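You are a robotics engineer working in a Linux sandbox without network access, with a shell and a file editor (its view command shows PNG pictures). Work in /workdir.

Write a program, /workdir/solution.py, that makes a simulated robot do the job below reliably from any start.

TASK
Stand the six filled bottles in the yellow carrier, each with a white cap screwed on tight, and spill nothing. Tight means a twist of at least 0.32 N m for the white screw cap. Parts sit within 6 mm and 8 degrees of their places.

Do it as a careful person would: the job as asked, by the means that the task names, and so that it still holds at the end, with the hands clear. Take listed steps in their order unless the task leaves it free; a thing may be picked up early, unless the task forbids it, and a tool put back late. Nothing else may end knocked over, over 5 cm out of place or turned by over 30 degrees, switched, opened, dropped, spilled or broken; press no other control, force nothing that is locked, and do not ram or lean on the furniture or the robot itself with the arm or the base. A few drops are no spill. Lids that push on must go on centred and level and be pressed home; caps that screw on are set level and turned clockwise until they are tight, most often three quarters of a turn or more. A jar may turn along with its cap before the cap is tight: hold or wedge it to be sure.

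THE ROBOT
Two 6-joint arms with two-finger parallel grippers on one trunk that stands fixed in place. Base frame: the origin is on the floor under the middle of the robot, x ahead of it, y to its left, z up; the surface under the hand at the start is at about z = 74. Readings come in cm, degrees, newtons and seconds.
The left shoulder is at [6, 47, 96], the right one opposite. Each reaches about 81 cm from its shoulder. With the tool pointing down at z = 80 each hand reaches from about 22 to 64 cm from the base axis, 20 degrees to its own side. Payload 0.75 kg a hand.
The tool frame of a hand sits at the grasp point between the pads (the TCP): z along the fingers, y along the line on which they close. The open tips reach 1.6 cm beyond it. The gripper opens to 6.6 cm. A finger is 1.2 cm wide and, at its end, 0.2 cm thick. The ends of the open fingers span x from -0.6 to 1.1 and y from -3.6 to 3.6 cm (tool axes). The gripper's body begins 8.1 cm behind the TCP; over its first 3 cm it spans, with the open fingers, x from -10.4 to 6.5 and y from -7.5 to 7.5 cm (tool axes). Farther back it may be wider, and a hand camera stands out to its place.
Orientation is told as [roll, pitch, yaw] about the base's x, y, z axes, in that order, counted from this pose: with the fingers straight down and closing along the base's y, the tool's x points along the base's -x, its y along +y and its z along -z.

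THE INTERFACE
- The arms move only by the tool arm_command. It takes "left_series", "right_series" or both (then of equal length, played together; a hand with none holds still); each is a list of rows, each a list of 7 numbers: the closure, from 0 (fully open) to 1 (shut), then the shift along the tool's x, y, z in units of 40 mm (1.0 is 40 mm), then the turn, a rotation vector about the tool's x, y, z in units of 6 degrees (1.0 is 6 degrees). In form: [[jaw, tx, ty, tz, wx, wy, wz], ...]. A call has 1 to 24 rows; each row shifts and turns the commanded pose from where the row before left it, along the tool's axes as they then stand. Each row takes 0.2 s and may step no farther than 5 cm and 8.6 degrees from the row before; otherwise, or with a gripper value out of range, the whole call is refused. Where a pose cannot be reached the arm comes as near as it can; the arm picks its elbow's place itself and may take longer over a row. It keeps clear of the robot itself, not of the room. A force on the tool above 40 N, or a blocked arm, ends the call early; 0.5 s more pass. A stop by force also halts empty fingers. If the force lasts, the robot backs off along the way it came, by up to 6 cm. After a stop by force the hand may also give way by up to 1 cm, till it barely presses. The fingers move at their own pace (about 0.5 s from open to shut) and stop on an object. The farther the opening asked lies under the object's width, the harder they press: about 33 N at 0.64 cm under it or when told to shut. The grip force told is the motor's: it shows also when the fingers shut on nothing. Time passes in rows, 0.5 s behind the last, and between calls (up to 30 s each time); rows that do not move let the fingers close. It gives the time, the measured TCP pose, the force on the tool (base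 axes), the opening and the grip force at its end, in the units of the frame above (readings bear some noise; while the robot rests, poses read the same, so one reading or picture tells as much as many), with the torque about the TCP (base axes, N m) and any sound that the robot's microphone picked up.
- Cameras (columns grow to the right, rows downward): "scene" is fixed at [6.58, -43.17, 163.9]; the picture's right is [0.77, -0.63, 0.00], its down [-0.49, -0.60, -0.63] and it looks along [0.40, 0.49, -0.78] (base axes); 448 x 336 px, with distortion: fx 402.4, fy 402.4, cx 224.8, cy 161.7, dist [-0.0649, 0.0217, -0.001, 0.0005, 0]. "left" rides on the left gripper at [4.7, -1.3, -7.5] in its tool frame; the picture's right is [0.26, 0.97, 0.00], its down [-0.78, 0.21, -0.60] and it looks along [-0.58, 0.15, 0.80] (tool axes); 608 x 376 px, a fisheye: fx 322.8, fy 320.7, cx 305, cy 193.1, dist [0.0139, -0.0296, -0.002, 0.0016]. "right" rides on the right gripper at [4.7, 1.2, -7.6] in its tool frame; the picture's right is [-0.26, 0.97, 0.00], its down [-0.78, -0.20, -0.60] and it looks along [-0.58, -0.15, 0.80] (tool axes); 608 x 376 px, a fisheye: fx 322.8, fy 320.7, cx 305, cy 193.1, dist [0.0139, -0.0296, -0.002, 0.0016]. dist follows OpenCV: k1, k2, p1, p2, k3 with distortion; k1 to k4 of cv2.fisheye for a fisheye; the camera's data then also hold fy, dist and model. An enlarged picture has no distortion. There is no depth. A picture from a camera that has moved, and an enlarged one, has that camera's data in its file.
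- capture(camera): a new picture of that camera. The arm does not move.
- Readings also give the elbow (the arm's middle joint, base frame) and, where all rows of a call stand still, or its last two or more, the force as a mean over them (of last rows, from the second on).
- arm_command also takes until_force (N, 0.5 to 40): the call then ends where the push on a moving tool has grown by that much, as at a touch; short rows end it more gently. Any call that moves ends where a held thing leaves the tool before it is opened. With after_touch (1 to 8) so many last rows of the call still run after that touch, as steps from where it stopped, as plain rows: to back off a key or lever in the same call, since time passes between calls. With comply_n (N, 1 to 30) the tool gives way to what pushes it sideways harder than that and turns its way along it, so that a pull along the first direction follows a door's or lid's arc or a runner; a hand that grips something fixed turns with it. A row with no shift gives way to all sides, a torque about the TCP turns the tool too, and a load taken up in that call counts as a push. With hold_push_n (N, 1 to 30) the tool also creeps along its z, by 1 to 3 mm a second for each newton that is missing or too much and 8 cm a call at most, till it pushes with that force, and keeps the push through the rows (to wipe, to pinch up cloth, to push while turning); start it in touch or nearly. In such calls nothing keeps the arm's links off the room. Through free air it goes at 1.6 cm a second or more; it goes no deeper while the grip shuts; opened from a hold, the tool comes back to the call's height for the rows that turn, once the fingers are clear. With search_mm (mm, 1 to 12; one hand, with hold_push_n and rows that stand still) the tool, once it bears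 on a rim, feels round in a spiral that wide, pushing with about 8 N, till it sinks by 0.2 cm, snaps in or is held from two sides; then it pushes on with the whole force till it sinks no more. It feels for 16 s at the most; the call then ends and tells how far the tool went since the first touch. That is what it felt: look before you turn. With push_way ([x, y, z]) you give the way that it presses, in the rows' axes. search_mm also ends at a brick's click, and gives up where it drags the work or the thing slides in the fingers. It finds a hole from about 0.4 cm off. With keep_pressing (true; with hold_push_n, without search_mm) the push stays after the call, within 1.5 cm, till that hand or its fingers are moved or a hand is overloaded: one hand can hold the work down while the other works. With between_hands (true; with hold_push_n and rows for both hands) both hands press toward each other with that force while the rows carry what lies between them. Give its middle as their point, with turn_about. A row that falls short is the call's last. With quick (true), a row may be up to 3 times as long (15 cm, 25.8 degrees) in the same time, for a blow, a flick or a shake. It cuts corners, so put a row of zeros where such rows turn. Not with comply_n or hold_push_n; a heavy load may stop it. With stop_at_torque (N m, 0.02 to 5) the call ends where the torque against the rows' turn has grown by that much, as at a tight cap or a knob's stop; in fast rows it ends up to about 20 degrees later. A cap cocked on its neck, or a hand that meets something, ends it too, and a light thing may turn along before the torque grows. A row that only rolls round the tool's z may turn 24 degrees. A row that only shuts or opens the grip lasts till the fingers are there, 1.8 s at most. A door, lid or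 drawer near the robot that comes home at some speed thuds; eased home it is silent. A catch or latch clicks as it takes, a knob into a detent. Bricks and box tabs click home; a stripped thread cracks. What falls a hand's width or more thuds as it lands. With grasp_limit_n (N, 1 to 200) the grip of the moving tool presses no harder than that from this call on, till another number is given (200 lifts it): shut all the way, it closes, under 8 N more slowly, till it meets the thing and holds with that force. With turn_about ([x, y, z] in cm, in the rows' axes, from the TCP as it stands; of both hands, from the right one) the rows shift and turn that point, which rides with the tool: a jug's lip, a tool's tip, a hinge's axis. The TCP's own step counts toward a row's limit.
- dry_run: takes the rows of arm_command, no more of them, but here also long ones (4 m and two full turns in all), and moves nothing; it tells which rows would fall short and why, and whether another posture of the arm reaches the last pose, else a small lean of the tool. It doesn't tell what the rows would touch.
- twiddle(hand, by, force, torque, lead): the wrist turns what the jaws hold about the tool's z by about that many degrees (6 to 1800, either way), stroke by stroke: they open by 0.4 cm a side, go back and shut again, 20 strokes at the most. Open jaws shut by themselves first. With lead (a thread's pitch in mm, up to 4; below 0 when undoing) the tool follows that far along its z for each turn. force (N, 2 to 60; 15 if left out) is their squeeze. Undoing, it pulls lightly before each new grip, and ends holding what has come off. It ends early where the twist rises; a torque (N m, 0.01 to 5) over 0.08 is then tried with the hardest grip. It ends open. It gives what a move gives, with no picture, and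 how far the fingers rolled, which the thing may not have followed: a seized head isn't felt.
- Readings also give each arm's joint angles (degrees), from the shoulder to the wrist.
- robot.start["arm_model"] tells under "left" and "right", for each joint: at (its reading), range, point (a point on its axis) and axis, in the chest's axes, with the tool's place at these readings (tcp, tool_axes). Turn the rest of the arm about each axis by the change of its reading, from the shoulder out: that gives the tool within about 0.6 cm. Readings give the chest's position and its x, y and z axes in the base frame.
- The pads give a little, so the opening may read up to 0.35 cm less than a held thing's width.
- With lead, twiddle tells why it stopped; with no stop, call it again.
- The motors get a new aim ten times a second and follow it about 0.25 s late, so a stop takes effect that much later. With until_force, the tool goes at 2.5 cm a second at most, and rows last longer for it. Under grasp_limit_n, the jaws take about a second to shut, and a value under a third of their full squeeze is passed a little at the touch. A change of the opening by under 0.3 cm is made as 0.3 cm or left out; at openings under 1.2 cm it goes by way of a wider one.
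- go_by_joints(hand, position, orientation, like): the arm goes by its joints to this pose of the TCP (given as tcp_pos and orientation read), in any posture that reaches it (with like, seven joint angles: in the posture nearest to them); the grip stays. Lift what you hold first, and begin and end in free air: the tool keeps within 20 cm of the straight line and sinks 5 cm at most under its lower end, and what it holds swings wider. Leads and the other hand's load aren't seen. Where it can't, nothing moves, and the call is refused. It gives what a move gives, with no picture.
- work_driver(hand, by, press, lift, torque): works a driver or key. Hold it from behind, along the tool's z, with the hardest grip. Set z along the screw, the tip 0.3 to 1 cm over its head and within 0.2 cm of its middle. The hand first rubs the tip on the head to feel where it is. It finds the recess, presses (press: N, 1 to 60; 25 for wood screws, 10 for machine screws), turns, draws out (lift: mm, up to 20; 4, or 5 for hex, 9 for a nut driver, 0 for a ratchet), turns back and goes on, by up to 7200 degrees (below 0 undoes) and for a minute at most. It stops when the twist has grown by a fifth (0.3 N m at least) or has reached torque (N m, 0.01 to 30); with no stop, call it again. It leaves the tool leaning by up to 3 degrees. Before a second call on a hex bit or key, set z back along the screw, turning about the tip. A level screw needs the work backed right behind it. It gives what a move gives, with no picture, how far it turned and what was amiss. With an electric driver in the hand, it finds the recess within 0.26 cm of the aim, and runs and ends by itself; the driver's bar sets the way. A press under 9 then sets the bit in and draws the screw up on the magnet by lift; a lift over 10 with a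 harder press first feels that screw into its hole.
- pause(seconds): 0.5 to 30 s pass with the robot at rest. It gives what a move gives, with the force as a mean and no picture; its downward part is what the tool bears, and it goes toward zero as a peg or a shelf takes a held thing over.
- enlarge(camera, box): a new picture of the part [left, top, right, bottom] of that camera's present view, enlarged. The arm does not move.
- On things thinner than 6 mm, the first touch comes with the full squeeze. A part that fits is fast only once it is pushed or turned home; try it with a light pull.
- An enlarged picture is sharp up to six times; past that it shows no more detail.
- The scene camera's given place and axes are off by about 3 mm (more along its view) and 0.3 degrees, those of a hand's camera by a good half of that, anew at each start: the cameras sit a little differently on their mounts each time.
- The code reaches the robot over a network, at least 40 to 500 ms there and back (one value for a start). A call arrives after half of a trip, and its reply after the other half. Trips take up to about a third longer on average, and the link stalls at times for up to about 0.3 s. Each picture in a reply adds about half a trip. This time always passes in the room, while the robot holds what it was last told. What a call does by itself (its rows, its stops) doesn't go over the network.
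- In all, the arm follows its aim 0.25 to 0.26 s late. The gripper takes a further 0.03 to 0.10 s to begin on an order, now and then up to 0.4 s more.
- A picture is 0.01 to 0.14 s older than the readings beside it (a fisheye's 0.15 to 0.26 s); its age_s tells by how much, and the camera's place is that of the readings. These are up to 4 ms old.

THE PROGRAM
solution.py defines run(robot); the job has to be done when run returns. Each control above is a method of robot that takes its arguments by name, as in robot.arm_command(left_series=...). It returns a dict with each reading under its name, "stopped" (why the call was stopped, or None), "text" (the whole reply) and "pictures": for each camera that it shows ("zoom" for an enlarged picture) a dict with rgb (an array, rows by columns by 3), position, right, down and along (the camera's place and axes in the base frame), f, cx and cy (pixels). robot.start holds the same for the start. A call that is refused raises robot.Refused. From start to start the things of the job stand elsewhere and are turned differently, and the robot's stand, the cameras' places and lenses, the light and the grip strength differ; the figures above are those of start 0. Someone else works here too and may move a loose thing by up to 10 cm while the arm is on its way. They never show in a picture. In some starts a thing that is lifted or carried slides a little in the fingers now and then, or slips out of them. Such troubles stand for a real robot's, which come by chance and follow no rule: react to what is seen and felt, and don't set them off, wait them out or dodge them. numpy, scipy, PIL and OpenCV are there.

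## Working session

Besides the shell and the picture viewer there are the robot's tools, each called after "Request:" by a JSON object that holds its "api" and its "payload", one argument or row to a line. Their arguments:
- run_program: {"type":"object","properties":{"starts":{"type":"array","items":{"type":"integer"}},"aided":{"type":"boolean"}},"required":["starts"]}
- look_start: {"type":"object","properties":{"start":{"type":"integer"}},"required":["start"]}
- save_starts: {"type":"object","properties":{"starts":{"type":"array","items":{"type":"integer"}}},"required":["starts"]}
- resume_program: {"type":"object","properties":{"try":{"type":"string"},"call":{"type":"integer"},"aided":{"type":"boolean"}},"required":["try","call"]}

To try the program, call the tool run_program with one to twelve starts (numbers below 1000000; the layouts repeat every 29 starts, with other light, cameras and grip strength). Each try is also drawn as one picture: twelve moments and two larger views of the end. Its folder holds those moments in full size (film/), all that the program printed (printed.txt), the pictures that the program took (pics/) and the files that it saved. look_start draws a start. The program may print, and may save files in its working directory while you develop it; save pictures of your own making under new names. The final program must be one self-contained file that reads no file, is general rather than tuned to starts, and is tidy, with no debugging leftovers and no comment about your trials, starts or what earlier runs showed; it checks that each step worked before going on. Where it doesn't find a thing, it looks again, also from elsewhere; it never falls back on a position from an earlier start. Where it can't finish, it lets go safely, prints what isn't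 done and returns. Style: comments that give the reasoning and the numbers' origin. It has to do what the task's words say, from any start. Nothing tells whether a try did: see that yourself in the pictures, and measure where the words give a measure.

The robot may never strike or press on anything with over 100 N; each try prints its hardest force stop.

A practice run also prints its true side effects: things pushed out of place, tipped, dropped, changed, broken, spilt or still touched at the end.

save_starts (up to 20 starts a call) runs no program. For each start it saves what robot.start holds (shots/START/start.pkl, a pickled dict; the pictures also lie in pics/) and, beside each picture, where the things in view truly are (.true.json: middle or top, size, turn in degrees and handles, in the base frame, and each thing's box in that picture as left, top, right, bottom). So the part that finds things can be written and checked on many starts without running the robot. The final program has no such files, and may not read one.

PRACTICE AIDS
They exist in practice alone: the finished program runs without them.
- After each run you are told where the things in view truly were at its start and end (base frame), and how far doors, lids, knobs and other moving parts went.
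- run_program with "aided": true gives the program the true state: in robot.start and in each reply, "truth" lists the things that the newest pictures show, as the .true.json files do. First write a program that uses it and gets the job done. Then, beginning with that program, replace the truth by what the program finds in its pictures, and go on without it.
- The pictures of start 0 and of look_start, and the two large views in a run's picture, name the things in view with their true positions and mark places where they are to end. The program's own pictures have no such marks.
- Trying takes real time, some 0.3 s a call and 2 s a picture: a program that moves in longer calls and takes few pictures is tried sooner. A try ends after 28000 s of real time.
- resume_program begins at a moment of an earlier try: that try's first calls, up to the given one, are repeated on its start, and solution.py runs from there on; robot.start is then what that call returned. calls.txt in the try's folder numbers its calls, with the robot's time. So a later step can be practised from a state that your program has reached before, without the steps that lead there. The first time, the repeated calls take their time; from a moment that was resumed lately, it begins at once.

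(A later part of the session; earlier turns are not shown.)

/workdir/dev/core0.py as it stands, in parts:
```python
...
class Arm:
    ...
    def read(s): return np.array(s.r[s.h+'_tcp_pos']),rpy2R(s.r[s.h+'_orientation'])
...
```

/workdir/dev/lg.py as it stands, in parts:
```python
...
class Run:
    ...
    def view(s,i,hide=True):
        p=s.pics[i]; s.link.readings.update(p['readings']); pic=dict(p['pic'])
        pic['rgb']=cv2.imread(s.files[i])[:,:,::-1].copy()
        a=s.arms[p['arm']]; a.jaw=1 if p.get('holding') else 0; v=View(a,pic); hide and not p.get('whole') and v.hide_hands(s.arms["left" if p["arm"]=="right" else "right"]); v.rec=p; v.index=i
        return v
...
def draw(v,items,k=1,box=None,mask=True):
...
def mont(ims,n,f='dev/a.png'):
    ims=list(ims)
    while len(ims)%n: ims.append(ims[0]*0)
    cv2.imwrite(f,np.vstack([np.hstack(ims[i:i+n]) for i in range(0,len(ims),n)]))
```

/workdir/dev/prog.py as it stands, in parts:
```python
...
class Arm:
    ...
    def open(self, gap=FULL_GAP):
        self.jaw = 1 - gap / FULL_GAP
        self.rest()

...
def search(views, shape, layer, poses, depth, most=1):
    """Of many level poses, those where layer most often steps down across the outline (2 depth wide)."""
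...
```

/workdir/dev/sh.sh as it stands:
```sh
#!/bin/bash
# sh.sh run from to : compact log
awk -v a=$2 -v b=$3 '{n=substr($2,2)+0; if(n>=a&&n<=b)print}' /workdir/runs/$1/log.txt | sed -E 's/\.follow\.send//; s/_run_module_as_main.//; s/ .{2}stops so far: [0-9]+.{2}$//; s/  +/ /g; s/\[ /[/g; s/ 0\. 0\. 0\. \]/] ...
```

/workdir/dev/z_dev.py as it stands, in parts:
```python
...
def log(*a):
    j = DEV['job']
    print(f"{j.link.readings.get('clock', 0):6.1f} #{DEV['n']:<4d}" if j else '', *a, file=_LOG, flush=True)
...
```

```bash
cd /workdir; bash dev/sh.sh 026_start43 644 656 230; echo ...; grep -H 'LOWER False' runs/026_*/log.txt; grep -H STOCK runs/026_start{79,48,43,40,47}/log.txt | cut -c1-420
```

```text
1172.5 #644 open.rest.send r 1 p [34.35 -14.36 106.44] z [0.58 0.32 -0.75] q [57.5 -8.6 108.4 -24.7 41.7 90. ] F [-0.3 1.1 1. ] Tz 0.02 -0.01 gap 4.58 0.1
1173.6 #646 LOOK 79 _step2.take_cap.approach right
1173.6 #646 CHECK [] []
1176.6 #647 glide r 11 p [34.16 -15.14 82.68] z [0.33 -0.08 -0.94] q [57.4 23.1 107.9 -25.4 41.9 90.1] F [-2. -1.2 0.3] Tz 0.02 0.03 gap 4.58 0.3
1177.7 #649 LOOK 80 _step2.take_cap.approach right
1177.7 #649 CHECK [] []
1177.7 #649 FIT take_cap.sight_cap.fit_cap CAP [36.36 -15.67 76.35] moved [0.01 0.03 0.] sup [0.86] none
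1179.1 #650 line r 3 p [35.56 -15.53 78.53] z [0.33 -0.09 -0.94] q [55.5 29.3 107.4 -28.8 36.4 92.8] F [-2.3 -2. 0.2] Tz 0.0 -0.01 gap 4.58 0.0
1180.1 #651 line r 2 p [35.96 -15.56 77.07] z [0.34 -0.08 -0.94] q [55.1 31.5 107.4 -30.6 34.1 94.5] F [-0.7 -1.7 1.8] Tz 0.03 0.03 gap 4.58 0.1
1181.3 #652 shut.rest.send r 2 {'grasp_limit_n': 200} p [36.06 -15.62 77.04] z [0.34 -0.08 -0.94] q [54.9 31.5 107.3 -30.4 34. 94.1] F [-0.4 -0.4 1.2] Tz -0.02 0.0 gap 0.0 26.2
1182.3 #653 open.rest.send r 1 p [36.1 -15.63 77.02] z [0.34 -0.08 -0.94] q [54.9 31.6 107.2 -30.6 34.1 94.2] F [-0.9 -0.7 -0.1] Tz -0.03 0.04 gap 4.55 0.0
1184.6 #654 line r 8 p [33.98 -15.05 82.78] z [0.33 -0.08 -0.94] q [57.7 22.8 108.2 -25.6 41.7 90.5] F [0.9 2.5 -1.6] Tz 0.02 0.04 gap 4.55 0.1
1184.6 #654 TROUBLE take_cap the cap is not in the fingers
1184.6 #654 TROUBLE step the cap is not in the fingers
1184.6 #654 >> survey
1189.0 #655 glide r 19 p [29.72 -41.62 121.73] z [0.28 0.05 -0.96] q [13.9 -25.6 85.2 0.2 100. 14.5] F [-0.3 0.3 -1.1] Tz -0.01 0.01 gap 4.55 0.0
1190.0 #656 open.rest.send r 1 p [29.67 -41.64 121.79] z [0.28 0.05 -0.96] q [13.7 -25.8 85.2 0.5 99.9 14.4] F [0.8 -0.2 -0.2] Tz -0.02 0.02 gap 6.55 0.2
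...
runs/026_start40/log.txt: 653.8 #326  LOWER False 10.0
runs/026_start79/log.txt: 156.2 #75   STOCK False [50.14 -3.87 75.    0.    0.    0.14] bottles [[57.1, 15.7, 98.4], [55.1, -21.4, 98.4], [51.8, 26.3, 98.4], [39.7, 20.6, 98.4], [45.1, -23.9, 98.4], [52.2, -30.9, 98.4]] capped 0 filled [] caps [[31.4, -1.0, 76.4], [33.4, -11.4, 76.4], [37.3, -18.5, 76.4], [31.5, -26.5, 76.4], [31.1, 22.3, 76.4]]
runs/026_start79/log.txt: 216.1 #100  STOCK False [50.15 -3.89 75.    0.    0.    0.14] bottles [[57.1, 15.6, 98.4], [51.8, 26.2, 98.4], [39.7, 20.6, 98.4], [45.1, -23.9, 98.4], [55.1, -21.4, 98.4], [52.1, -30.9, 98.4]] capped 0 filled [] caps [[37.3, -18.5, 76.4], [31.5, -26.5, 76.4], [31.1, 22.3, 76.4], [33.4, -11.4, 76.4], [31.4, -1.1, 76.4]]
runs/026_start79/log.txt: 342.9 #152  STOCK False [50.14 -3.87 75.    0.    0.    0.14] bottles [[57.1, 15.7, 98.4], [51.8, 26.3, 98.4], [55.1, -21.4, 98.4], [39.7, 20.6, 98.4], [45.1, -23.9, 98.4], [52.1, -30.9, 98.4]] capped 0 filled [] caps [[31.4, -1.0, 76.4], [33.4, -11.4, 76.4], [37.3, -18.5, 76.4], [31.5, -26.5, 76.4], [31.1, 22.3, 76.4]]
runs/026_start79/log.txt:1305.3 #695  STOCK True [50.17 -3.9  75.    0.    0.    0.12] bottles [[57.1, 15.6, 98.4]] capped 0 filled [1, 2, 3, 4, 5] caps [[61.1, -30.2, 76.0]]
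runs/026_start79/log.txt:1589.9 #854  STOCK True [50.18 -3.88 75.    0.    0.    0.17] bottles [] capped 0 filled [0, 1, 2, 3, 4, 5] caps []
runs/026_start48/log.txt: 163.1 #75   STOCK False [49.38  0.47 75.    0.    0.   -0.06] bottles [[43.6, 24.6, 98.4], [55.9, -18.2, 98.4], [54.4, 18.0, 98.4], [42.3, -19.2, 98.4], [58.3, 38.1, 97.4], [51.3, -26.6, 98.4]] capped 0 filled [] caps [[35.7, -1.0, 76.4], [36.9, 14.1, 76.4], [31.9, 25.1, 76.4], [34.8, -20.7, 76.4], [47.3, 17.8, 76.4]]
runs/026_start48/log.txt: 219.9 #97   STOCK False [49.39  0.51 75.    0.    0.   -0.19] bottles [[43.6, 24.6, 98.4], [42.3, -19.2, 98.4], [56.0, -18.3, 98.4], [58.3, 38.0, 97.4], [54.4, 18.0, 98.4], [51.3, -26.6, 98.4]] capped 0 filled [] caps [[36.9, 14.1, 76.4], [34.8, -20.7, 76.4], [31.9, 25.1, 76.4], [35.7, -1.0, 76.4], [47.3, 17.8, 76.4]]
runs/026_start48/log.txt: 348.9 #149  STOCK False [49.38  0.46 75.    0.    0.   -0.06] bottles [[56.0, -18.3, 98.4], [54.4, 18.0, 98.4], [42.3, -19.1, 98.4], [43.6, 24.6, 98.4], [51.3, -26.6, 98.4], [58.3, 38.0, 97.4]] capped 0 filled [] caps [[35.7, -1.0, 76.4], [36.9, 14.1, 76.4], [34.8, -20.7, 76.4], [47.3, 17.8, 76.4], [31.9, 25.1, 76.4]]
runs/026_start48/log.txt:1387.8 #712  STOCK True [49.43  0.49 75.    0.    0.   -0.13] bottles [[58.3, 38.0, 97.4]] capped 0 filled [1, 2, 3, 4, 5] caps [[58.8, -26.0, 76.4]]
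runs/026_start48/log.txt:1638.5 #854  STOCK True [49.43  0.49 75.    0.    0.   -0.17] bottles [] capped 0 filled [0, 1, 2, 3, 4, 5] caps []
runs/026_start43/log.txt: 155.1 #75   STOCK True [48.86 -9.51 75.    0.    0.   -0.61] bottles [[54.0, 7.9, 98.4], [35.5, -34.8, 98.4], [52.5, 20.6, 98.4], [41.5, 15.0, 98.4], [53.7, -27.1, 98.4], [55.4, -36.0, 98.4]] capped 0 filled [] caps [[36.4, -15.7, 76.4], [29.6, -13.7, 76.4], [44.6, -31.6, 76.4], [41.6, 6.5, 76.4], [29.7, -26.6, 76.4], [31.7, 16.8, 76.4]]
runs/026_start43/log.txt:1221.6 #680  STOCK True [48.88 -9.52 75.    0.    0.   -0.66] bottles [[55.4, -36.0, 98.4]] capped 0 filled [1, 2, 3, 4, 5] caps [[37.3, -21.1, 76.4]]
runs/026_start43/log.txt:1442.8 #808  STOCK True [48.87 -9.54 75.    0.    0.   -0.64] bottles [] capped 0 filled [0, 1, 2, 3, 4, 5] caps []
runs/026_start40/log.txt: 162.6 #72   STOCK True [49.93  1.52 75.    0.    0.    0.48] bottles [[44.8, 21.5, 98.4], [54.8, 19.1, 98.4], [53.3, 39.6, 97.4], [52.0, -25.5, 98.4], [55.0, -15.9, 98.4], [46.9, -15.5, 98.4]] capped 0 filled [] caps [[35.9, 4.0, 76.4], [39.1, -9.1, 76.4], [32.5, -2.1, 76.4], [36.6, 22.2, 76.4], [34.6, -18.7, 76.4], [30.9, 15.4, 76.4]]
runs/026_start40/log.txt: 275.6 #122  STOCK True [49.93  1.55 75.    0.    0.    0.38] bottles [[44.7, 21.5, 98.4], [54.7, 19.1, 98.4], [53.2, 39.6, 97.4], [55.0, -15.9, 98.4], [43.5, -17.7, 98.4], [52.0, -25.5, 98.4]] capped 0 filled [] caps [[36.6, 22.2, 76.4], [34.6, -18.6, 76.4], [39.0, -9.1, 76.4], [37.2, -1.6, 76.4], [32.5, -2.2, 76.4], [30.9, 15.4, 76.4]]
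runs/026_start40/log.txt:1614.1 #833  STOCK True [49.97  1.54 75.    0.    0.    0.4 ] bottles [] capped 0 filled [0, 1, 2, 3, 4, 5] caps []
runs/026_start47/log.txt: 169.4 #72   STOCK True [49.28  0.86 75.    0.    0.   -0.14] bottles [[54.3, 18.4, 98.4], [43.5, 25.1, 98.4], [44.8, -17.3, 98.4], [55.2, -16.2, 98.4], [52.6, 35.6, 97.4], [54.6, -26.0, 98.4]] capped 0 filled [] caps [[38.3, 1.6, 76.4], [38.5, 10.1, 76.4], [33.2, -3.1, 76.4], [28.8, 5.1, 76.4], [29.7, 27.2, 76.4], [30.0, -21.1, 76.4]]
runs/026_start47/log.txt:1043.9 #507  STOCK True [49.33  0.87 75.    0.    0.   -0.23] bottles [[54.5, -26.0, 98.4], [52.6, 35.6, 97.4]] capped 0 filled [1, 3, 4, 5] caps [[38.5, 10.1, 76.4], [33.2, 0.9, 76.4]]
runs/026_start47/log.txt:1541.9 #761  STOCK True [49.35  0.88 75.    0.    0.   -0.19] bottles [] capped 0 filled [0, 1, 2, 3, 4, 5] caps []
```

```bash
cd /workdir; bash dev/sh.sh 026_start39 566 580 200 | grep -v 'CHECK\|LOOK'; python - <<'EOF'
import re,glob,numpy as np
np.set_printoptions(precision=2,suppress=True,linewidth=200)
G=[]
for f in sorted(glob.glob('runs/02[2-6]_start*/log.txt')):
    L=open(f).read().split('\n')
    for i,l in enumerate(L):
        if "'grasp_limit_n': 19" in l:
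            g=re.search(r'gap ([\d.]+) ([\d.]+)',l)
            if 2<float(g[1])<3.2:
                n=re.search(r'gap ([\d.]+) ([\d.]+)',L[i+1]); 
                G.append((float(g[1]),float(g[2]),float(n[1]) if n else np.nan, f[5:17]+re.search(r'#\d+',l)[0]))
a=np.array([g[:3] for g in G]); print(len(a)); print(np.nanpercentile(a,[0,2,10,50,90,100],axis=0).T)
print([g for g in G if '026_start39' in g[3]])
EOF
cat dev/lg.py | head -50
```

```text
1073.3 #566 shut.rest.send l 2 {'grasp_limit_n': 19} p [46.78 17.27 98.31] z [0.76 -0.07 -0.64] q [48.1 10. 106.6 -57.7 35.6 80.6] F [1.8 -3.1 -0.2] Tz 0.04 0.02 gap 2.44 19.6
1075.1 #567 line l 5 p [46.87 17.43 100.2 ] z [0.75 -0.06 -0.66] q [47.8 8.8 103.6 -51.3 38.7 72.2] F [0.2 -0.2 -7.4] Tz -0.05 0.01 gap 2.44 19.7
1076.0 #568 line l 1 p [47.03 17.1 100.64] z [0.76 -0.08 -0.65] q [47.9 8.7 103.5 -52.6 37.7 74.3] F [1.4 -1.3 -5.8] Tz 0.07 0.0 gap 2.44 19.1
1077.8 #569 deliver l 5 p [43.19 18.61 101.04] z [0.77 -0.1 -0.63] q [50.7 1.5 112.8 -56.9 37.4 79.2] F [2.4 -2.4 -5.5] Tz 0.1 0.03 gap 2.44 19.3
1077.8 #569 >> aim [47.4 17.1 98.4] [43.5 18.6 98.4]
1081.7 #570 glide r 16 p [27.15 4.35 109.41] z [0.12 0.59 -0.8 ] q [64. 15.6 70.5 10.8 58.1 61.7] F [-1.7 -2.6 -1.4] Tz 0.01 0.02 gap 6.6 0.0
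1083.0 #572 FIT deliver.aim.find_hanging CAPPED_BOTTLE [43.67 18.94 101.23 -1.74 -1.96 0. ] moved [0.02 0.39 0.07 -1.74 -1.96 0. ] sup 0.64 none
1084.5 #573 line l 1 p [42.93 18.45 100.48] z [0.75 -0.08 -0.66] q [51. 2.3 111.6 -53.4 39. 75.4] F [-1.6 2.8 -6.2] Tz -0.07 -0.03 gap 2.44 19.8
1085.7 #574 glide r 2 p [27.25 4.04 110. ] z [0.13 0.6 -0.79] q [63.9 14.7 70.8 10.5 58. 61.3] F [1.8 2.7 1.9] Tz 0.0 -0.03 gap 6.6 0.1
1086.9 #576 FIT deliver.aim.find_hanging CAPPED_BOTTLE [43.55 18.57 100.62 0.26 -0.06 0. ] moved [0.13 -0.21 -0.04 0.26 -0.06 0. ] sup 0.65 none
1091.4 #577 glide r 16 p [30.56 -40.85 122.66] z [0.36 0.08 -0.93] q [13.9 -25.6 84.3 0.6 99.9 14.2] F [1.2 0.3 2.4] Tz -0.04 -0.07 gap 6.6 0.1
1091.4 #577 >> lower
1092.6 #578 line l 2 p [42.92 18.38 99.34] z [0.75 -0.09 -0.66] q [51. 3.3 112.8 -55.4 37.6 78.4] F [0.4 -0.4 -4.3] Tz 0.06 0.04 gap 2.44 19.2
1094.5 #579 line l 6 p [43.33 18.42 98.33] z [0.77 -0.1 -0.64] q [50.7 4.3 114.8 -61.4 35.1 84.6] F [-0.3 0. 7.7] Tz 0.1 0.02 gap 2.42 18.8
1094.5 #579 LOWER True 0.07
1096.5 #580 open.rest.send l 1 p [43.35 18.43 98.36] z [0.77 -0.1 -0.64] q [50.7 4.3 114.8 -61.6 35.2 84.9] F [1.3 0.2 0.2] Tz -0.02 0.03 gap 5.02 0.0
127
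[[ 2.38  2.38  2.41  2.48  2.51  2.52]
 [16.1  16.1  16.36 17.   19.8  20.3 ]
 [ 0.    2.38  2.39  2.46  2.5   2.52]]
[(2.48, 17.0, 2.48, '026_start39/#84'), (2.46, 16.6, 2.46, '026_start39/#208'), (2.44, 18.9, 2.44, '026_start39/#348'), (2.48, 16.7, 0.0, '026_start39/#482'), (2.46, 17.2, 1.0, '026_start39/#527'), (2.44, 19.6, 2.44, '026_start39/#566'), (2.5, 17.1, 2.5, '026_start39/#704'), (2.44, 16.8, 2.44, '026_start39/#838')]
"""load a run's log.pkl -> arms, views"""
import sys,pickle,time,glob; sys.path.insert(0,'dev')
from prog import *
import prog
np.set_printoptions(precision=2,suppress=True,linewidth=200)
class RB: pass
class Run:
    def __init__(s,d):
        s.d=d if '/' in d else 'runs/'+d
        L=pickle.load(open(s.d+'/log.pkl','rb')); s.L=L; s.pics=L['pics']
        s.link=Link.__new__(Link); s.link.readings={}
        s.arms={}; import os; s.files=sorted([f for f in glob.glob(s.d+'/pics/*t.png') if not os.path.basename(f).startswith('000_')],key=lambda f:int(os.path.basename(f).split('_')[0]))
        for h in ('right','left'):
            a=Arm.__new__(Arm); a.link,a.name=s.link,h; a.sign=1 if h=='right' else -1
            a.eye,a.eye_axes,a.shoulder=L['eye'][h]; a.calibration=L['cal'][h].copy(); a.jaw=0; a.came_from=np.zeros(6); a.failed=[]
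            s.arms[h]=a
    def view(s,i,hide=True):
        p=s.pics[i]; s.link.readings.update(p['readings']); pic=dict(p['pic'])
        pic['rgb']=cv2.imread(s.files[i])[:,:,::-1].copy()
        a=s.arms[p['arm']]; a.jaw=1 if p.get('holding') else 0; v=View(a,pic); hide and not p.get('whole') and v.hide_hands(s.arms["left" if p["arm"]=="right" else "right"]); v.rec=p; v.index=i
        return v
    def gauge(s,p):
        c,t=s.L['gauge']; return np.r_[c[:2]+turn(2,c[5])[:2,:2]@(np.array(p[:2])-t[:2]),p[2]]
    def truth(s,i,name,near):
        T=[t for t in s.pics[i]['truth'] if t['name']==name]
        t=min(T,key=lambda t:length(s.gauge(t['centre'])-near)); return s.gauge(t['centre']),t
def draw(v,items,k=1,box=None,mask=True):
    im=v.picture['rgb'][:,:,::-1].copy()
    if mask: im[(v.hidden>0)]=im[(v.hidden>0)]//2+np.array([0,0,60],np.uint8)
    im=cv2.resize(im,None,fx=k,fy=k,interpolation=cv2.INTER_CUBIC)
    for it in items:
        sh,pose=it[:2]; col=it[2] if len(it)>2 else (0,0,255)
        for u in outline_in(v,sh,pose)[1]: cv2.circle(im,tuple(int(a) for a in (u*k+(k-1)/2).round()),0 if k<2 else 1,col,-1)
        if len(it)<3:
            e=Edges(v,sh,pose,2.5)
            for u,m in zip(e.pixels,e.misses()):
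                if abs(m)<1: cv2.circle(im,tuple(int(a) for a in (u*k+(k-1)/2).round()),1,(0,255,0),-1)
    if box: im=im[box[1]*k:box[3]*k,box[0]*k:box[2]*k]
    return im
def mont(ims,n,f='dev/a.png'):
    ims=list(ims)
    while len(ims)%n: ims.append(ims[0]*0)
    cv2.imwrite(f,np.vstack([np.hstack(ims[i:i+n]) for i in range(0,len(ims),n)]))
```

```bash
cd /workdir; grep -n 'LOOK.*carry.sight.approach' runs/026_start39/log.txt | cut -c1-80 | head -20; python - <<'EOF'
import sys; sys.path.insert(0,'dev')
from lg import *
r=Run('026_start39')
ims=[]
idx=[i for i,p in enumerate(r.pics) if 'sight.approach' in p['tag'] and p['fits']]
print(idx)
for i in [68,78]+[j for j in idx if j>78][:1]+[j for j in idx if j>78][2:3]:
    v=r.view(i); f=v.rec['fits'][-1]
    ims.append(draw(v,[(getattr(prog,f[0]),f[2])],2,box=(150,20,460,270),mask=False))
mont(ims,2)
EOF
```

```text
65: 202.0 #79   LOOK 21 carry.sight.approach right
68: 204.7 #82   LOOK 22 carry.sight.approach right
185: 379.9 #180  LOOK 31 carry.sight.approach right
188: 382.9 #183  LOOK 32 carry.sight.approach right
218: 431.7 #206  LOOK 34 carry.sight.approach right
321: 586.3 #292  LOOK 43 carry.sight.approach right
324: 589.2 #295  LOOK 44 carry.sight.approach right
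385: 684.3 #345  LOOK 51 carry.sight.approach right
483: 832.6 #425  LOOK 59 carry.sight.approach right
541: 920.3 #472  LOOK 66 carry.sight.approach left
551: 931.0 #480  LOOK 68 carry.sight.approach left
591: 993.2 #516  LOOK 76 carry.sight.approach left
601:1003.9 #524  LOOK 78 carry.sight.approach left
642:1066.0 #561  LOOK 86 carry.sight.approach left
748:1220.3 #649  LOOK 95 carry.sight.approach left
812:1323.0 #702  LOOK 102 carry.sight.approach left
913:1476.4 #784  LOOK 110 carry.sight.approach right
916:1479.2 #787  LOOK 111 carry.sight.approach right
974:1568.0 #834  LOOK 118 carry.sight.approach left
1074:1716.7 #916  LOOK 126 carry.sight.approach right
[22, 32, 34, 44, 51, 59, 66, 68, 76, 78, 86, 95, 102, 111, 118, 126]
```

View /workdir/dev/a.png

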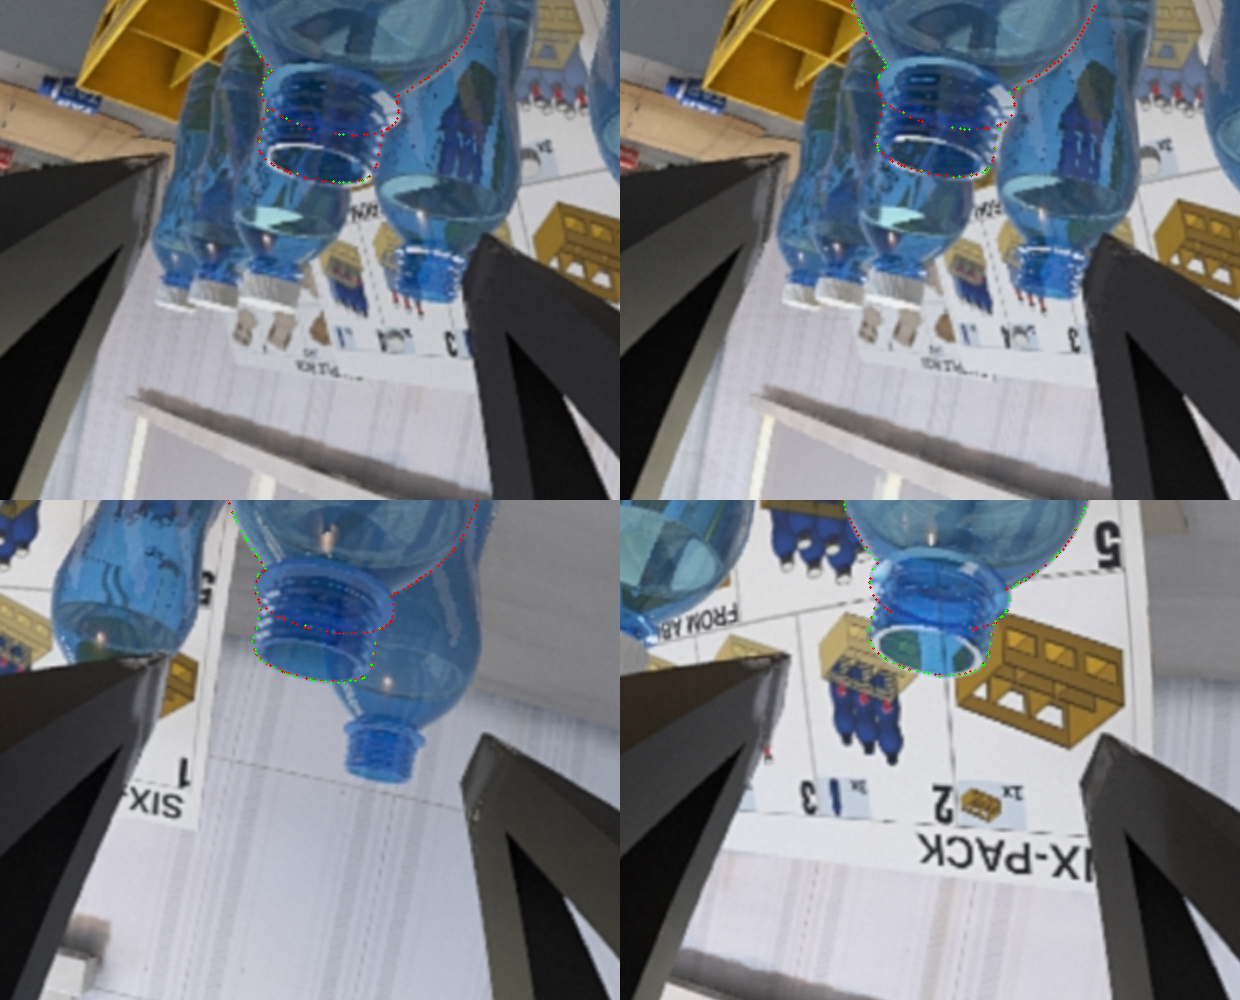

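```bash
cd /workdir; sed -n '480,486p' runs/026_start39/calls.txt | cut -c1-260; cp solution.py dev/last_solution.py; cat > solution.py <<'EOF'
import numpy as np
from scipy.spatial.transform import Rotation
def run(robot):
    def tell(r, tag):
        c = robot.capture(camera='scene'); T = c['truth']; T = T if isinstance(T, list) else T['things']
        b = min([t for t in T if t['name'] == 'filled bottle'], key=lambda t: np.hypot(t['centre'][0] - 48.6, t['centre'][1] - 16.4))
        robot.capture(camera='left')
        print(tag, r['left_tcp_pos'], r['left_force'], r['left_finger_gap'], r['left_grasp_force'], r['stopped'], '|', b['centre'], b['tilt'], b['foot_top_z'])
    r = robot.pause(seconds=0.5); tell(r, 'start')
    axes = Rotation.from_euler('xyz', r['left_orientation'], degrees=True).as_matrix() @ np.diag([-1.0, 1, -1])
    up = axes.T @ [0, 0, 1.0]
    for i in range(7):
        r = robot.arm_command(left_series=[[1.0, *map(float, up * 0.7 / 4), 0, 0, 0]]); tell(r, i)
        if r['left_finger_gap'] < 2: break
EOF
```

```text
480 931.2 s capture
481 933.1 s arm_command
482 935.3 s arm_command
483 937.9 s arm_command
484 939.0 s arm_command
485 941.3 s arm_command
486 942.5 s arm_command
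```

Request:
{"api": "resume_program", "payload": {
  "try": "026_start39",
  "call": 482,
  "aided": true
}}

```text
start 39: the program ran to its end; ended at 949 s after 24 calls; force stops 0; side effects: none; picture: runs/027_start39/film.png
truly, at the start (base frame, cm): filled bottle middle [59.6, 8.5, 86.7], turned -90.0 degrees; filled bottle middle [58.4, 20.4, 86.7], turned 163.0 degrees; filled bottle middle [48.6, 16.4, 86.7], turned -4.0 degrees; filled bottle middle [60.7, -24.8, 86.7], turned 92.0 degrees; filled bottle middle [59.4, -35.4, 86.7], turned -25.0 degrees; filled bottle middle [46.8, -34.7, 86.7], turned -38.0 degrees; white screw cap middle [35.2, 15.7, 75.7], turned -93.0 degrees; white screw cap middle [39.9, 13.0, 75.7], turned 85.0 degrees; white screw cap middle [53.8, -24.9, 75.7], turned 140.0 degrees; white screw cap middle [36.3, -15.2, 75.7], turned -67.0 degrees; white screw cap middle [40.7, 1.3, 75.7], turned 4.0 degrees; white screw cap middle [45.3, -26.5, 75.7], turned 84.0 degrees; bottle carrier middle [54.6, -9.0, 79.6], turned -90.0 degrees; grey work board middle [49.1, -9.0, 74.5], turned -90.0 degrees; blue water sample middle [49.6, -44.5, 75.4], turned -178.0 degrees
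truly, at the end (base frame, cm): filled bottle middle [59.6, 8.5, 86.7], turned -90.0 degrees; filled bottle middle [58.4, 20.4, 86.7], turned 163.0 degrees; filled bottle middle [47.9, 16.8, 86.7], turned -3.0 degrees; filled bottle middle [58.0, -8.9, 87.2], turned 118.0 degrees; filled bottle middle [58.4, -16.3, 87.2], turned -12.0 degrees; filled bottle middle [58.1, -1.8, 87.2], turned -36.0 degrees; white screw cap middle [35.2, 15.7, 75.7], turned -93.0 degrees; white screw cap middle [39.9, 13.0, 75.7], turned 85.0 degrees; white screw cap middle [58.0, -8.9, 98.5], turned -116.0 degrees; white screw cap middle [35.4, 2.2, 75.7], turned -52.0 degrees; white screw cap middle [58.4, -16.3, 98.5], turned -165.0 degrees; white screw cap middle [58.1, -1.8, 98.5], turned -149.0 degrees; bottle carrier middle [54.6, -9.0, 79.6], turned -90.0 degrees; grey work board middle [49.1, -9.0, 74.5], turned -90.0 degrees; six-pack leaflet middle [77.5, -10.0, 87.3], turned -86.0 degrees
truly, parts that move: brown sample box left front ear turns from 90 (shut) to 0 (open) degrees: -0 at the start, -0 to -0 on the way, -0 at the end; brown sample box left side turns from 90 (shut) to 0 (open) degrees: 0 at the start, 0 to 0 on the way, 0 at the end; brown sample box front wall turns from 90 (shut) to 0 (open) degrees: -0 at the start, -0 to -0 on the way, -0 at the end
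start [48.56, 16.92, 98.03] [-1.4, 1.2, -0.3] 2.48 16.2 None | [48.6, 16.4, 86.7] 0 [75.0, 98.4]
0 [48.54, 16.97, 98.04] [0.1, 0.3, -2.2] 2.48 16.4 None | [48.6, 16.4, 86.7] 0 [75.0, 98.4]
1 [48.45, 17.01, 98.09] [-0.5, 0.8, -5.9] 2.48 16.9 None | [48.4, 16.5, 86.7] 1 [75.0, 98.5]
2 [48.44, 17.02, 98.23] [-0.6, 0.0, -7.0] 2.48 16.4 None | [48.3, 16.6, 86.9] 1 [75.1, 98.7]
3 [48.46, 17.0, 98.58] [0.7, -0.7, -7.6] 2.48 16.4 None | [48.3, 16.6, 87.2] 2 [75.4, 99.0]
4 [48.48, 17.0, 99.26] [0.3, 0.8, -7.6] 2.48 16.7 None | [48.3, 16.7, 87.9] 2 [76.0, 99.7]
5 [48.58, 16.94, 100.55] [0.1, 0.4, -1.9] 2.52 0.0 None | [48.3, 16.7, 86.8] 2 [75.0, 98.6]
6 [48.66, 16.91, 101.24] [0.6, 0.0, -1.5] 0.0 10.1 stopped in row 1 (left hand): the held thing left the tool; the commanded pose is now the measured one | [47.9, 16.8, 86.7] 0 [75.0, 98.4]
```

```bash
cd /workdir; cp dev/prog.py solution.py; bash dev/sh.sh 026_start40 308 345 190 | grep -v 'CHECK\|LOOK\| glide '
```

```text
 621.0 #308 line l 5 p [42.29 19.21 98.17] z [0.73 -0.23 -0.65] q [45.1 -0.9 120.7 -52.3 25.7 74.6] F [-1.1 2.4 -0.3] Tz 0.04 0.0 gap 5.02 0.0
 622.0 #309 line l 1 p [42.48 19.1 98.55] z [0.73 -0.23 -0.64] q [45.1 -0.9 120.3 -52.7 25.9 75. ] F [0.9 -1.4 -0.9] Tz 0.06 0.0 gap 5.02 0.1
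 623.3 #310 shut.rest.send l 2 {'grasp_limit_n': 200} p [42.43 19.08 98.66] z [0.74 -0.23 -0.64] q [45.3 -1. 120.3 -53. 26.2 75.7] F [0.6 -0.3 0.3] Tz -0.06 0.01 gap 2.99 32.6
 627.1 #311 line l 15 p [42.38 18.96 109.25] z [0.72 -0.22 -0.66] q [45.3 -7. 104.6 -27. 42.6 44.5] F [0.9 -0.3 -7.7] Tz -0.04 -0.01 gap 2.99 32.9
 628.1 #312 line l 1 p [42.57 18.76 109.74] z [0.73 -0.23 -0.64] q [45.1 -7.3 104.7 -27.6 41.2 45.5] F [2.9 -1.9 -5. ] Tz 0.04 -0.04 gap 2.99 33.3
 632.3 #313 deliver l 17 p [52.92 8.79 109.18] z [0.72 -0.24 -0.65] q [44.1 20.7 68.6 -21.9 47.3 36.6] F [-2.5 2.6 -6.5] Tz -0.01 0.0 gap 2.99 33.1
 632.3 #313 >> aim [43. 18.8 98.4] [53.5 8.8 98.9]
 637.2 #316 FIT deliver.aim.find_hanging CAPPED_BOTTLE [53.2 8.52 108.8 3.18 -3.46 0. ] moved [-0.16 -0.13 -0.49 3.18 -3.46 0. ] sup 0.5 none
 637.2 #316 FIT aim.follow_carrier.find_carrier CARRIER [49.86 1.51 75. 0. 0. 0.23] moved [-0.09 0.06 0. 0. 0. -0.54] sup 0.57 
 639.1 #317 line l 2 p [53.39 9.35 109.69] z [0.69 -0.27 -0.67] q [42.1 21. 66.2 -15.2 49. 33.2] F [-0.6 0.7 -6.7] Tz -0.01 0.04 gap 2.99 33.4
 640.0 #318 line l 1 p [53.16 9.05 110.14] z [0.68 -0.28 -0.68] q [42.2 20.9 65.3 -14.2 49.6 32.5] F [-0.7 0.5 -7.3] Tz -0.02 0.02 gap 2.99 33.6
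 642.5 #321 FIT deliver.aim.find_hanging CAPPED_BOTTLE [53.34 8.79 109.79 0.37 -1.03 0. ] moved [-0.08 0.04 0.03 0.37 -1.03 0. ] sup 0.48 none
 642.5 #321 FIT aim.follow_carrier.find_carrier CARRIER [49.89 1.48 75. 0. 0. 0.39] moved [0.03 -0.03 0. 0. 0. 0.16] sup 0.55 
 644.1 #322 line l 1 p [53.27 9.12 110.09] z [0.68 -0.28 -0.68] q [41.9 21.1 64.9 -13.1 49.9 31.7] F [-2.2 1.6 -6.9] Tz 0.03 0.02 gap 2.99 32.5
 647.5 #323 >> lower
 649.5 #324 line l 6 p [53.39 9.16 106.84] z [0.67 -0.28 -0.68] q [41.7 21.3 70.7 -14.5 44.5 34.4] F [-0.2 0.9 -4.2] Tz 0.06 0.02 gap 2.99 33.0
 651.4 #325 line l 6 p [53.8 9.06 104.94] z [0.69 -0.3 -0.66] q [41.6 21.4 75.2 -18. 38.2 38.1] F [0.9 1. 8.6] Tz -0.04 -0.02 gap 2.99 32.8
 653.8 #326 line l 8 p [52.79 8.87 109.25] z [0.64 -0.28 -0.71] q [42.1 22. 63.8 -11.4 52.4 31.1] F [-3.4 3.2 -7.8] Tz 0.01 -0.01 gap 2.99 33.1
 653.8 #326 LOWER False 10.0
 653.8 #326 >> aim [43. 18.8 98.4] [53.5 8.8 98.9]
 658.4 #329 FIT deliver.aim.find_hanging CAPPED_BOTTLE [53.24 8.8 108.87 -2.23 9.12 0. ] moved [0.06 0.1 -0.45 -2.23 9.12 0. ] sup 0.58 none
 658.4 #329 FIT aim.follow_carrier.find_carrier CARRIER [49.86 1.49 75. 0. 0. 0.37] moved [-0.03 0.01 0. 0. 0. -0.03] sup 0.53 
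 660.5 #330 line l 3 p [53.2 8.57 109.15] z [0.74 -0.25 -0.62] q [44.2 20.8 69.3 -23.5 45.4 38. ] F [4.6 -4.3 -4. ] Tz -0.01 0.0 gap 2.99 32.9
 661.4 #331 line l 1 p [52.96 8.87 110. ] z [0.75 -0.25 -0.61] q [44.2 19.6 70.1 -24. 45.1 38.2] F [4.1 -3.5 -4.3] Tz 0.0 0.0 gap 2.99 32.7
 663.9 #334 FIT deliver.aim.find_hanging CAPPED_BOTTLE [53.54 8.91 109.62 -0.09 -0.17 0. ] moved [0.07 0.1 -0.07 -0.09 -0.17 0. ] sup 0.46 none
 663.9 #334 FIT aim.follow_carrier.find_carrier CARRIER [49.88 1.48 75. 0. 0. 0.39] moved [0.02 -0.01 0. 0. 0. 0.02] sup 0.57 
 667.9 #335 >> lower
 669.9 #336 line l 6 p [52.83 8.84 107.44] z [0.76 -0.25 -0.6 ] q [44.5 19.4 75.7 -28.3 40.2 43.5] F [0.1 0.4 -4.7] Tz 0.05 -0.03 gap 2.99 33.0
 671.8 #337 line l 6 p [52.72 8.72 103.93] z [0.75 -0.26 -0.61] q [44.6 20.6 80.3 -31.7 35.9 48. ] F [-0.4 -0.8 -4.2] Tz 0.02 -0.01 gap 2.99 32.9
 673.6 #338 line l 5 p [52.96 8.79 100.14] z [0.75 -0.25 -0.62] q [44.3 22.8 84. -36.8 31.6 54.8] F [0.1 0.3 -3.8] Tz 0.03 -0.07 gap 2.99 32.7
 675.4 #339 line l 5 p [53.06 8.63 99.03] z [0.75 -0.26 -0.61] q [44.3 23.6 85.3 -40.2 29.4 57.7] F [-0.5 0.5 2. ] Tz 0.03 0.0 gap 2.99 32.6
 675.4 #339 LOWER True -0.26
 676.7 #340 open.rest.send l 1 p [53.05 8.62 98.93] z [0.76 -0.26 -0.6 ] q [44.4 23.6 85.7 -41.4 29.1 59.1] F [-0.2 -0.3 0.8] Tz 0.03 -0.01 gap 4.99 0.0
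 679.1 #341 line l 8 p [48.67 10.22 102.56] z [0.76 -0.26 -0.6 ] q [47.2 13.9 93.4 -41.2 32.5 60.1] F [1.9 -2. 0.2] Tz -0.01 0.02 gap 4.99 0.1
 683.2 #342 >> step
 683.2 #342 >> carry [55. -15.9 98.4] [45.6 -15.8 98.4]
 688.9 #344 open.rest.send r 1 p [49.8 -16.26 104.73] z [0.79 0.06 -0.61] q [46.4 11. 93.4 -50.7 45.1 76.1] F [-1.2 -0.5 -0.1] Tz 0.07 0.0 gap 5.0 0.0
```

```bash
cd /workdir; python dev/t22.py 026 2>&1 | tail -8 | cut -c1-400; python dev/t21.py 026 2>&1 | tail -8 | cut -c1-400; for s in 43:376 45:449; do n=${s#*:}; bash dev/sh.sh 026_start${s%:*} $((n-22)) $((n+1)) 170 | grep 'FIT\|rest.send'; echo; done
```

```text
026_start49#181 want 2.3 got 2.2 then 2.0 q2 2.7>0.9 q3 116>114 az -60>-60 steps 3
026_start55#642 want 2.3 got 2.2 then 3.1 q2 15.3>13.7 q3 99>96 az -18>-18 steps 2
026_start40#310 want 11.2 got 11.1 then 10.5 q2 -1.0>-7.3 q3 120>105 az -17>-17 steps 2
026_start45#249 want 11.2 got 11.1 then 11.7 q2 35.8>37.9 q3 72>47 az 71>87 steps 2
026_start45#508 want 2.3 got 2.2 then 2.0 q2 4.7>2.6 q3 114>112 az -16>-16 steps 3
026_start36#303 want 2.3 got 2.2 then 1.9 q2 4.1>2.1 q3 114>112 az 4>3 steps 3
026_start45#593 want 11.2 got 11.1 then 11.1 q2 3.6>-2.5 q3 113>98 az 55>54 steps 3
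[np.float64(-0.8), np.float64(-0.5), np.float64(-0.3), np.float64(-0.2), np.float64(-0.2), np.float64(-0.1), np.float64(0.1), np.float64(0.2), np.float64(0.3)]
024_start50 0 2 True [ 0.    0.    0.45 -0.06]
024_start50 1 2 True [ 0.77  0.74  0.45 -0.04]
024_start50 0 2 True [-0.06 -0.03  0.53  0.04]
024_start50 1 2 True [0.68 0.69 0.53 0.02]
024_start50 0 3 True [-0.01  0.04  0.43 -0.08]
024_start50 1 3 True [-0.02  0.01  0.43 -0.03]
024_start50 2 3 True [0.79 0.83 0.43 0.01]
019_start9 [np.float64(0.97), np.float64(0.94), np.float64(0.67), np.float64(0.72), np.float64(0.71), np.float64(0.43)]
 662.3 #358 set_cap.rest.send r 8 {'hold_push_n': 5} p [31.27 -3.95 100.22] z [0.01 0.02 -1. ] q [59.6 28. 60.7 1.8 86.4 -150.1] F [0.9 2.3 6.4] Tz 0.01 -0.03 gap 3.04 33
 666.2 #362 FIT cap_bottle.fasten.set_cap BORE [31.31 -4.14 98.4] moved [-0.02 -0.01 0.] sup [0.36] none
 666.2 #362 FIT cap_bottle.fasten.set_cap HELD_CAP [29.57 -5. 104.03] moved [0.01 -0.05 0.12] sup [0.76] none
 673.3 #367 set_cap.rest.send r 8 {'hold_push_n': 5} p [31.24 -3.97 100.23] z [0.01 0.02 -1. ] q [59.7 27.9 60.9 1.6 86.2 -149.7] F [2.2 2.8 4.5] Tz -0.01 0.01 gap 3.04 3
 677.3 #371 FIT cap_bottle.fasten.set_cap BORE [31.28 -4.11 98.4] moved [-0.03 0.03 0.] sup [0.4] none
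 677.3 #371 FIT cap_bottle.fasten.set_cap HELD_CAP [29.49 -5.21 104.05] moved [0.03 -0.08 0.13] sup [0.76] none
 699.6 #376 set_cap.rest.send r 8 {'hold_push_n': 5, 'search_mm': 3} p [31.32 -4.02 99.48] z [0.02 0.03 -1. ] q [59.7 27.1 63.6 1.3 83.3 -150. ] F [-0.6 -3.8 13.8] Tz 0.0

 842.0 #429 set_cap.rest.send r 8 {'hold_push_n': 5} p [34.24 -11.63 100.27] z [0. 0. -1.] q [52.8 19.2 75.6 -5.2 85.6 -153.5] F [0.1 0.4 6.6] Tz -0.01 0.02 gap 2.98 33.0
 846.2 #433 FIT cap_bottle.fasten.set_cap BORE [34.31 -11.89 98.4] moved [0.01 -0.06 0.] sup [0.73] none
 846.2 #433 FIT cap_bottle.fasten.set_cap HELD_CAP [32.51 -12.54 104.27] moved [0.1 -0.09 0.09] sup [0.88] none
 855.7 #440 set_cap.rest.send r 8 {'hold_push_n': 5} p [34.26 -11.6 100.27] z [0.01 0.01 -1. ] q [52.8 19. 76. -5.2 85. -153.6] F [1.2 0.7 6.9] Tz -0.01 0.01 gap 2.98 32.
 859.8 #444 FIT cap_bottle.fasten.set_cap BORE [34.33 -11.93 98.4] moved [0.02 -0.04 0.] sup [0.64] none
 859.8 #444 FIT cap_bottle.fasten.set_cap HELD_CAP [32.54 -12.73 104.32] moved [0.08 -0.11 0.11] sup [0.79] none
 882.7 #449 set_cap.rest.send r 8 {'hold_push_n': 5, 'search_mm': 3} p [34.14 -11.84 99.53] z [0. 0.01 -1. ] q [52.6 18.7 77.8 -4.9 83.6 -154.1] F [2.7 3.2 5.3] Tz -0.04 
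```

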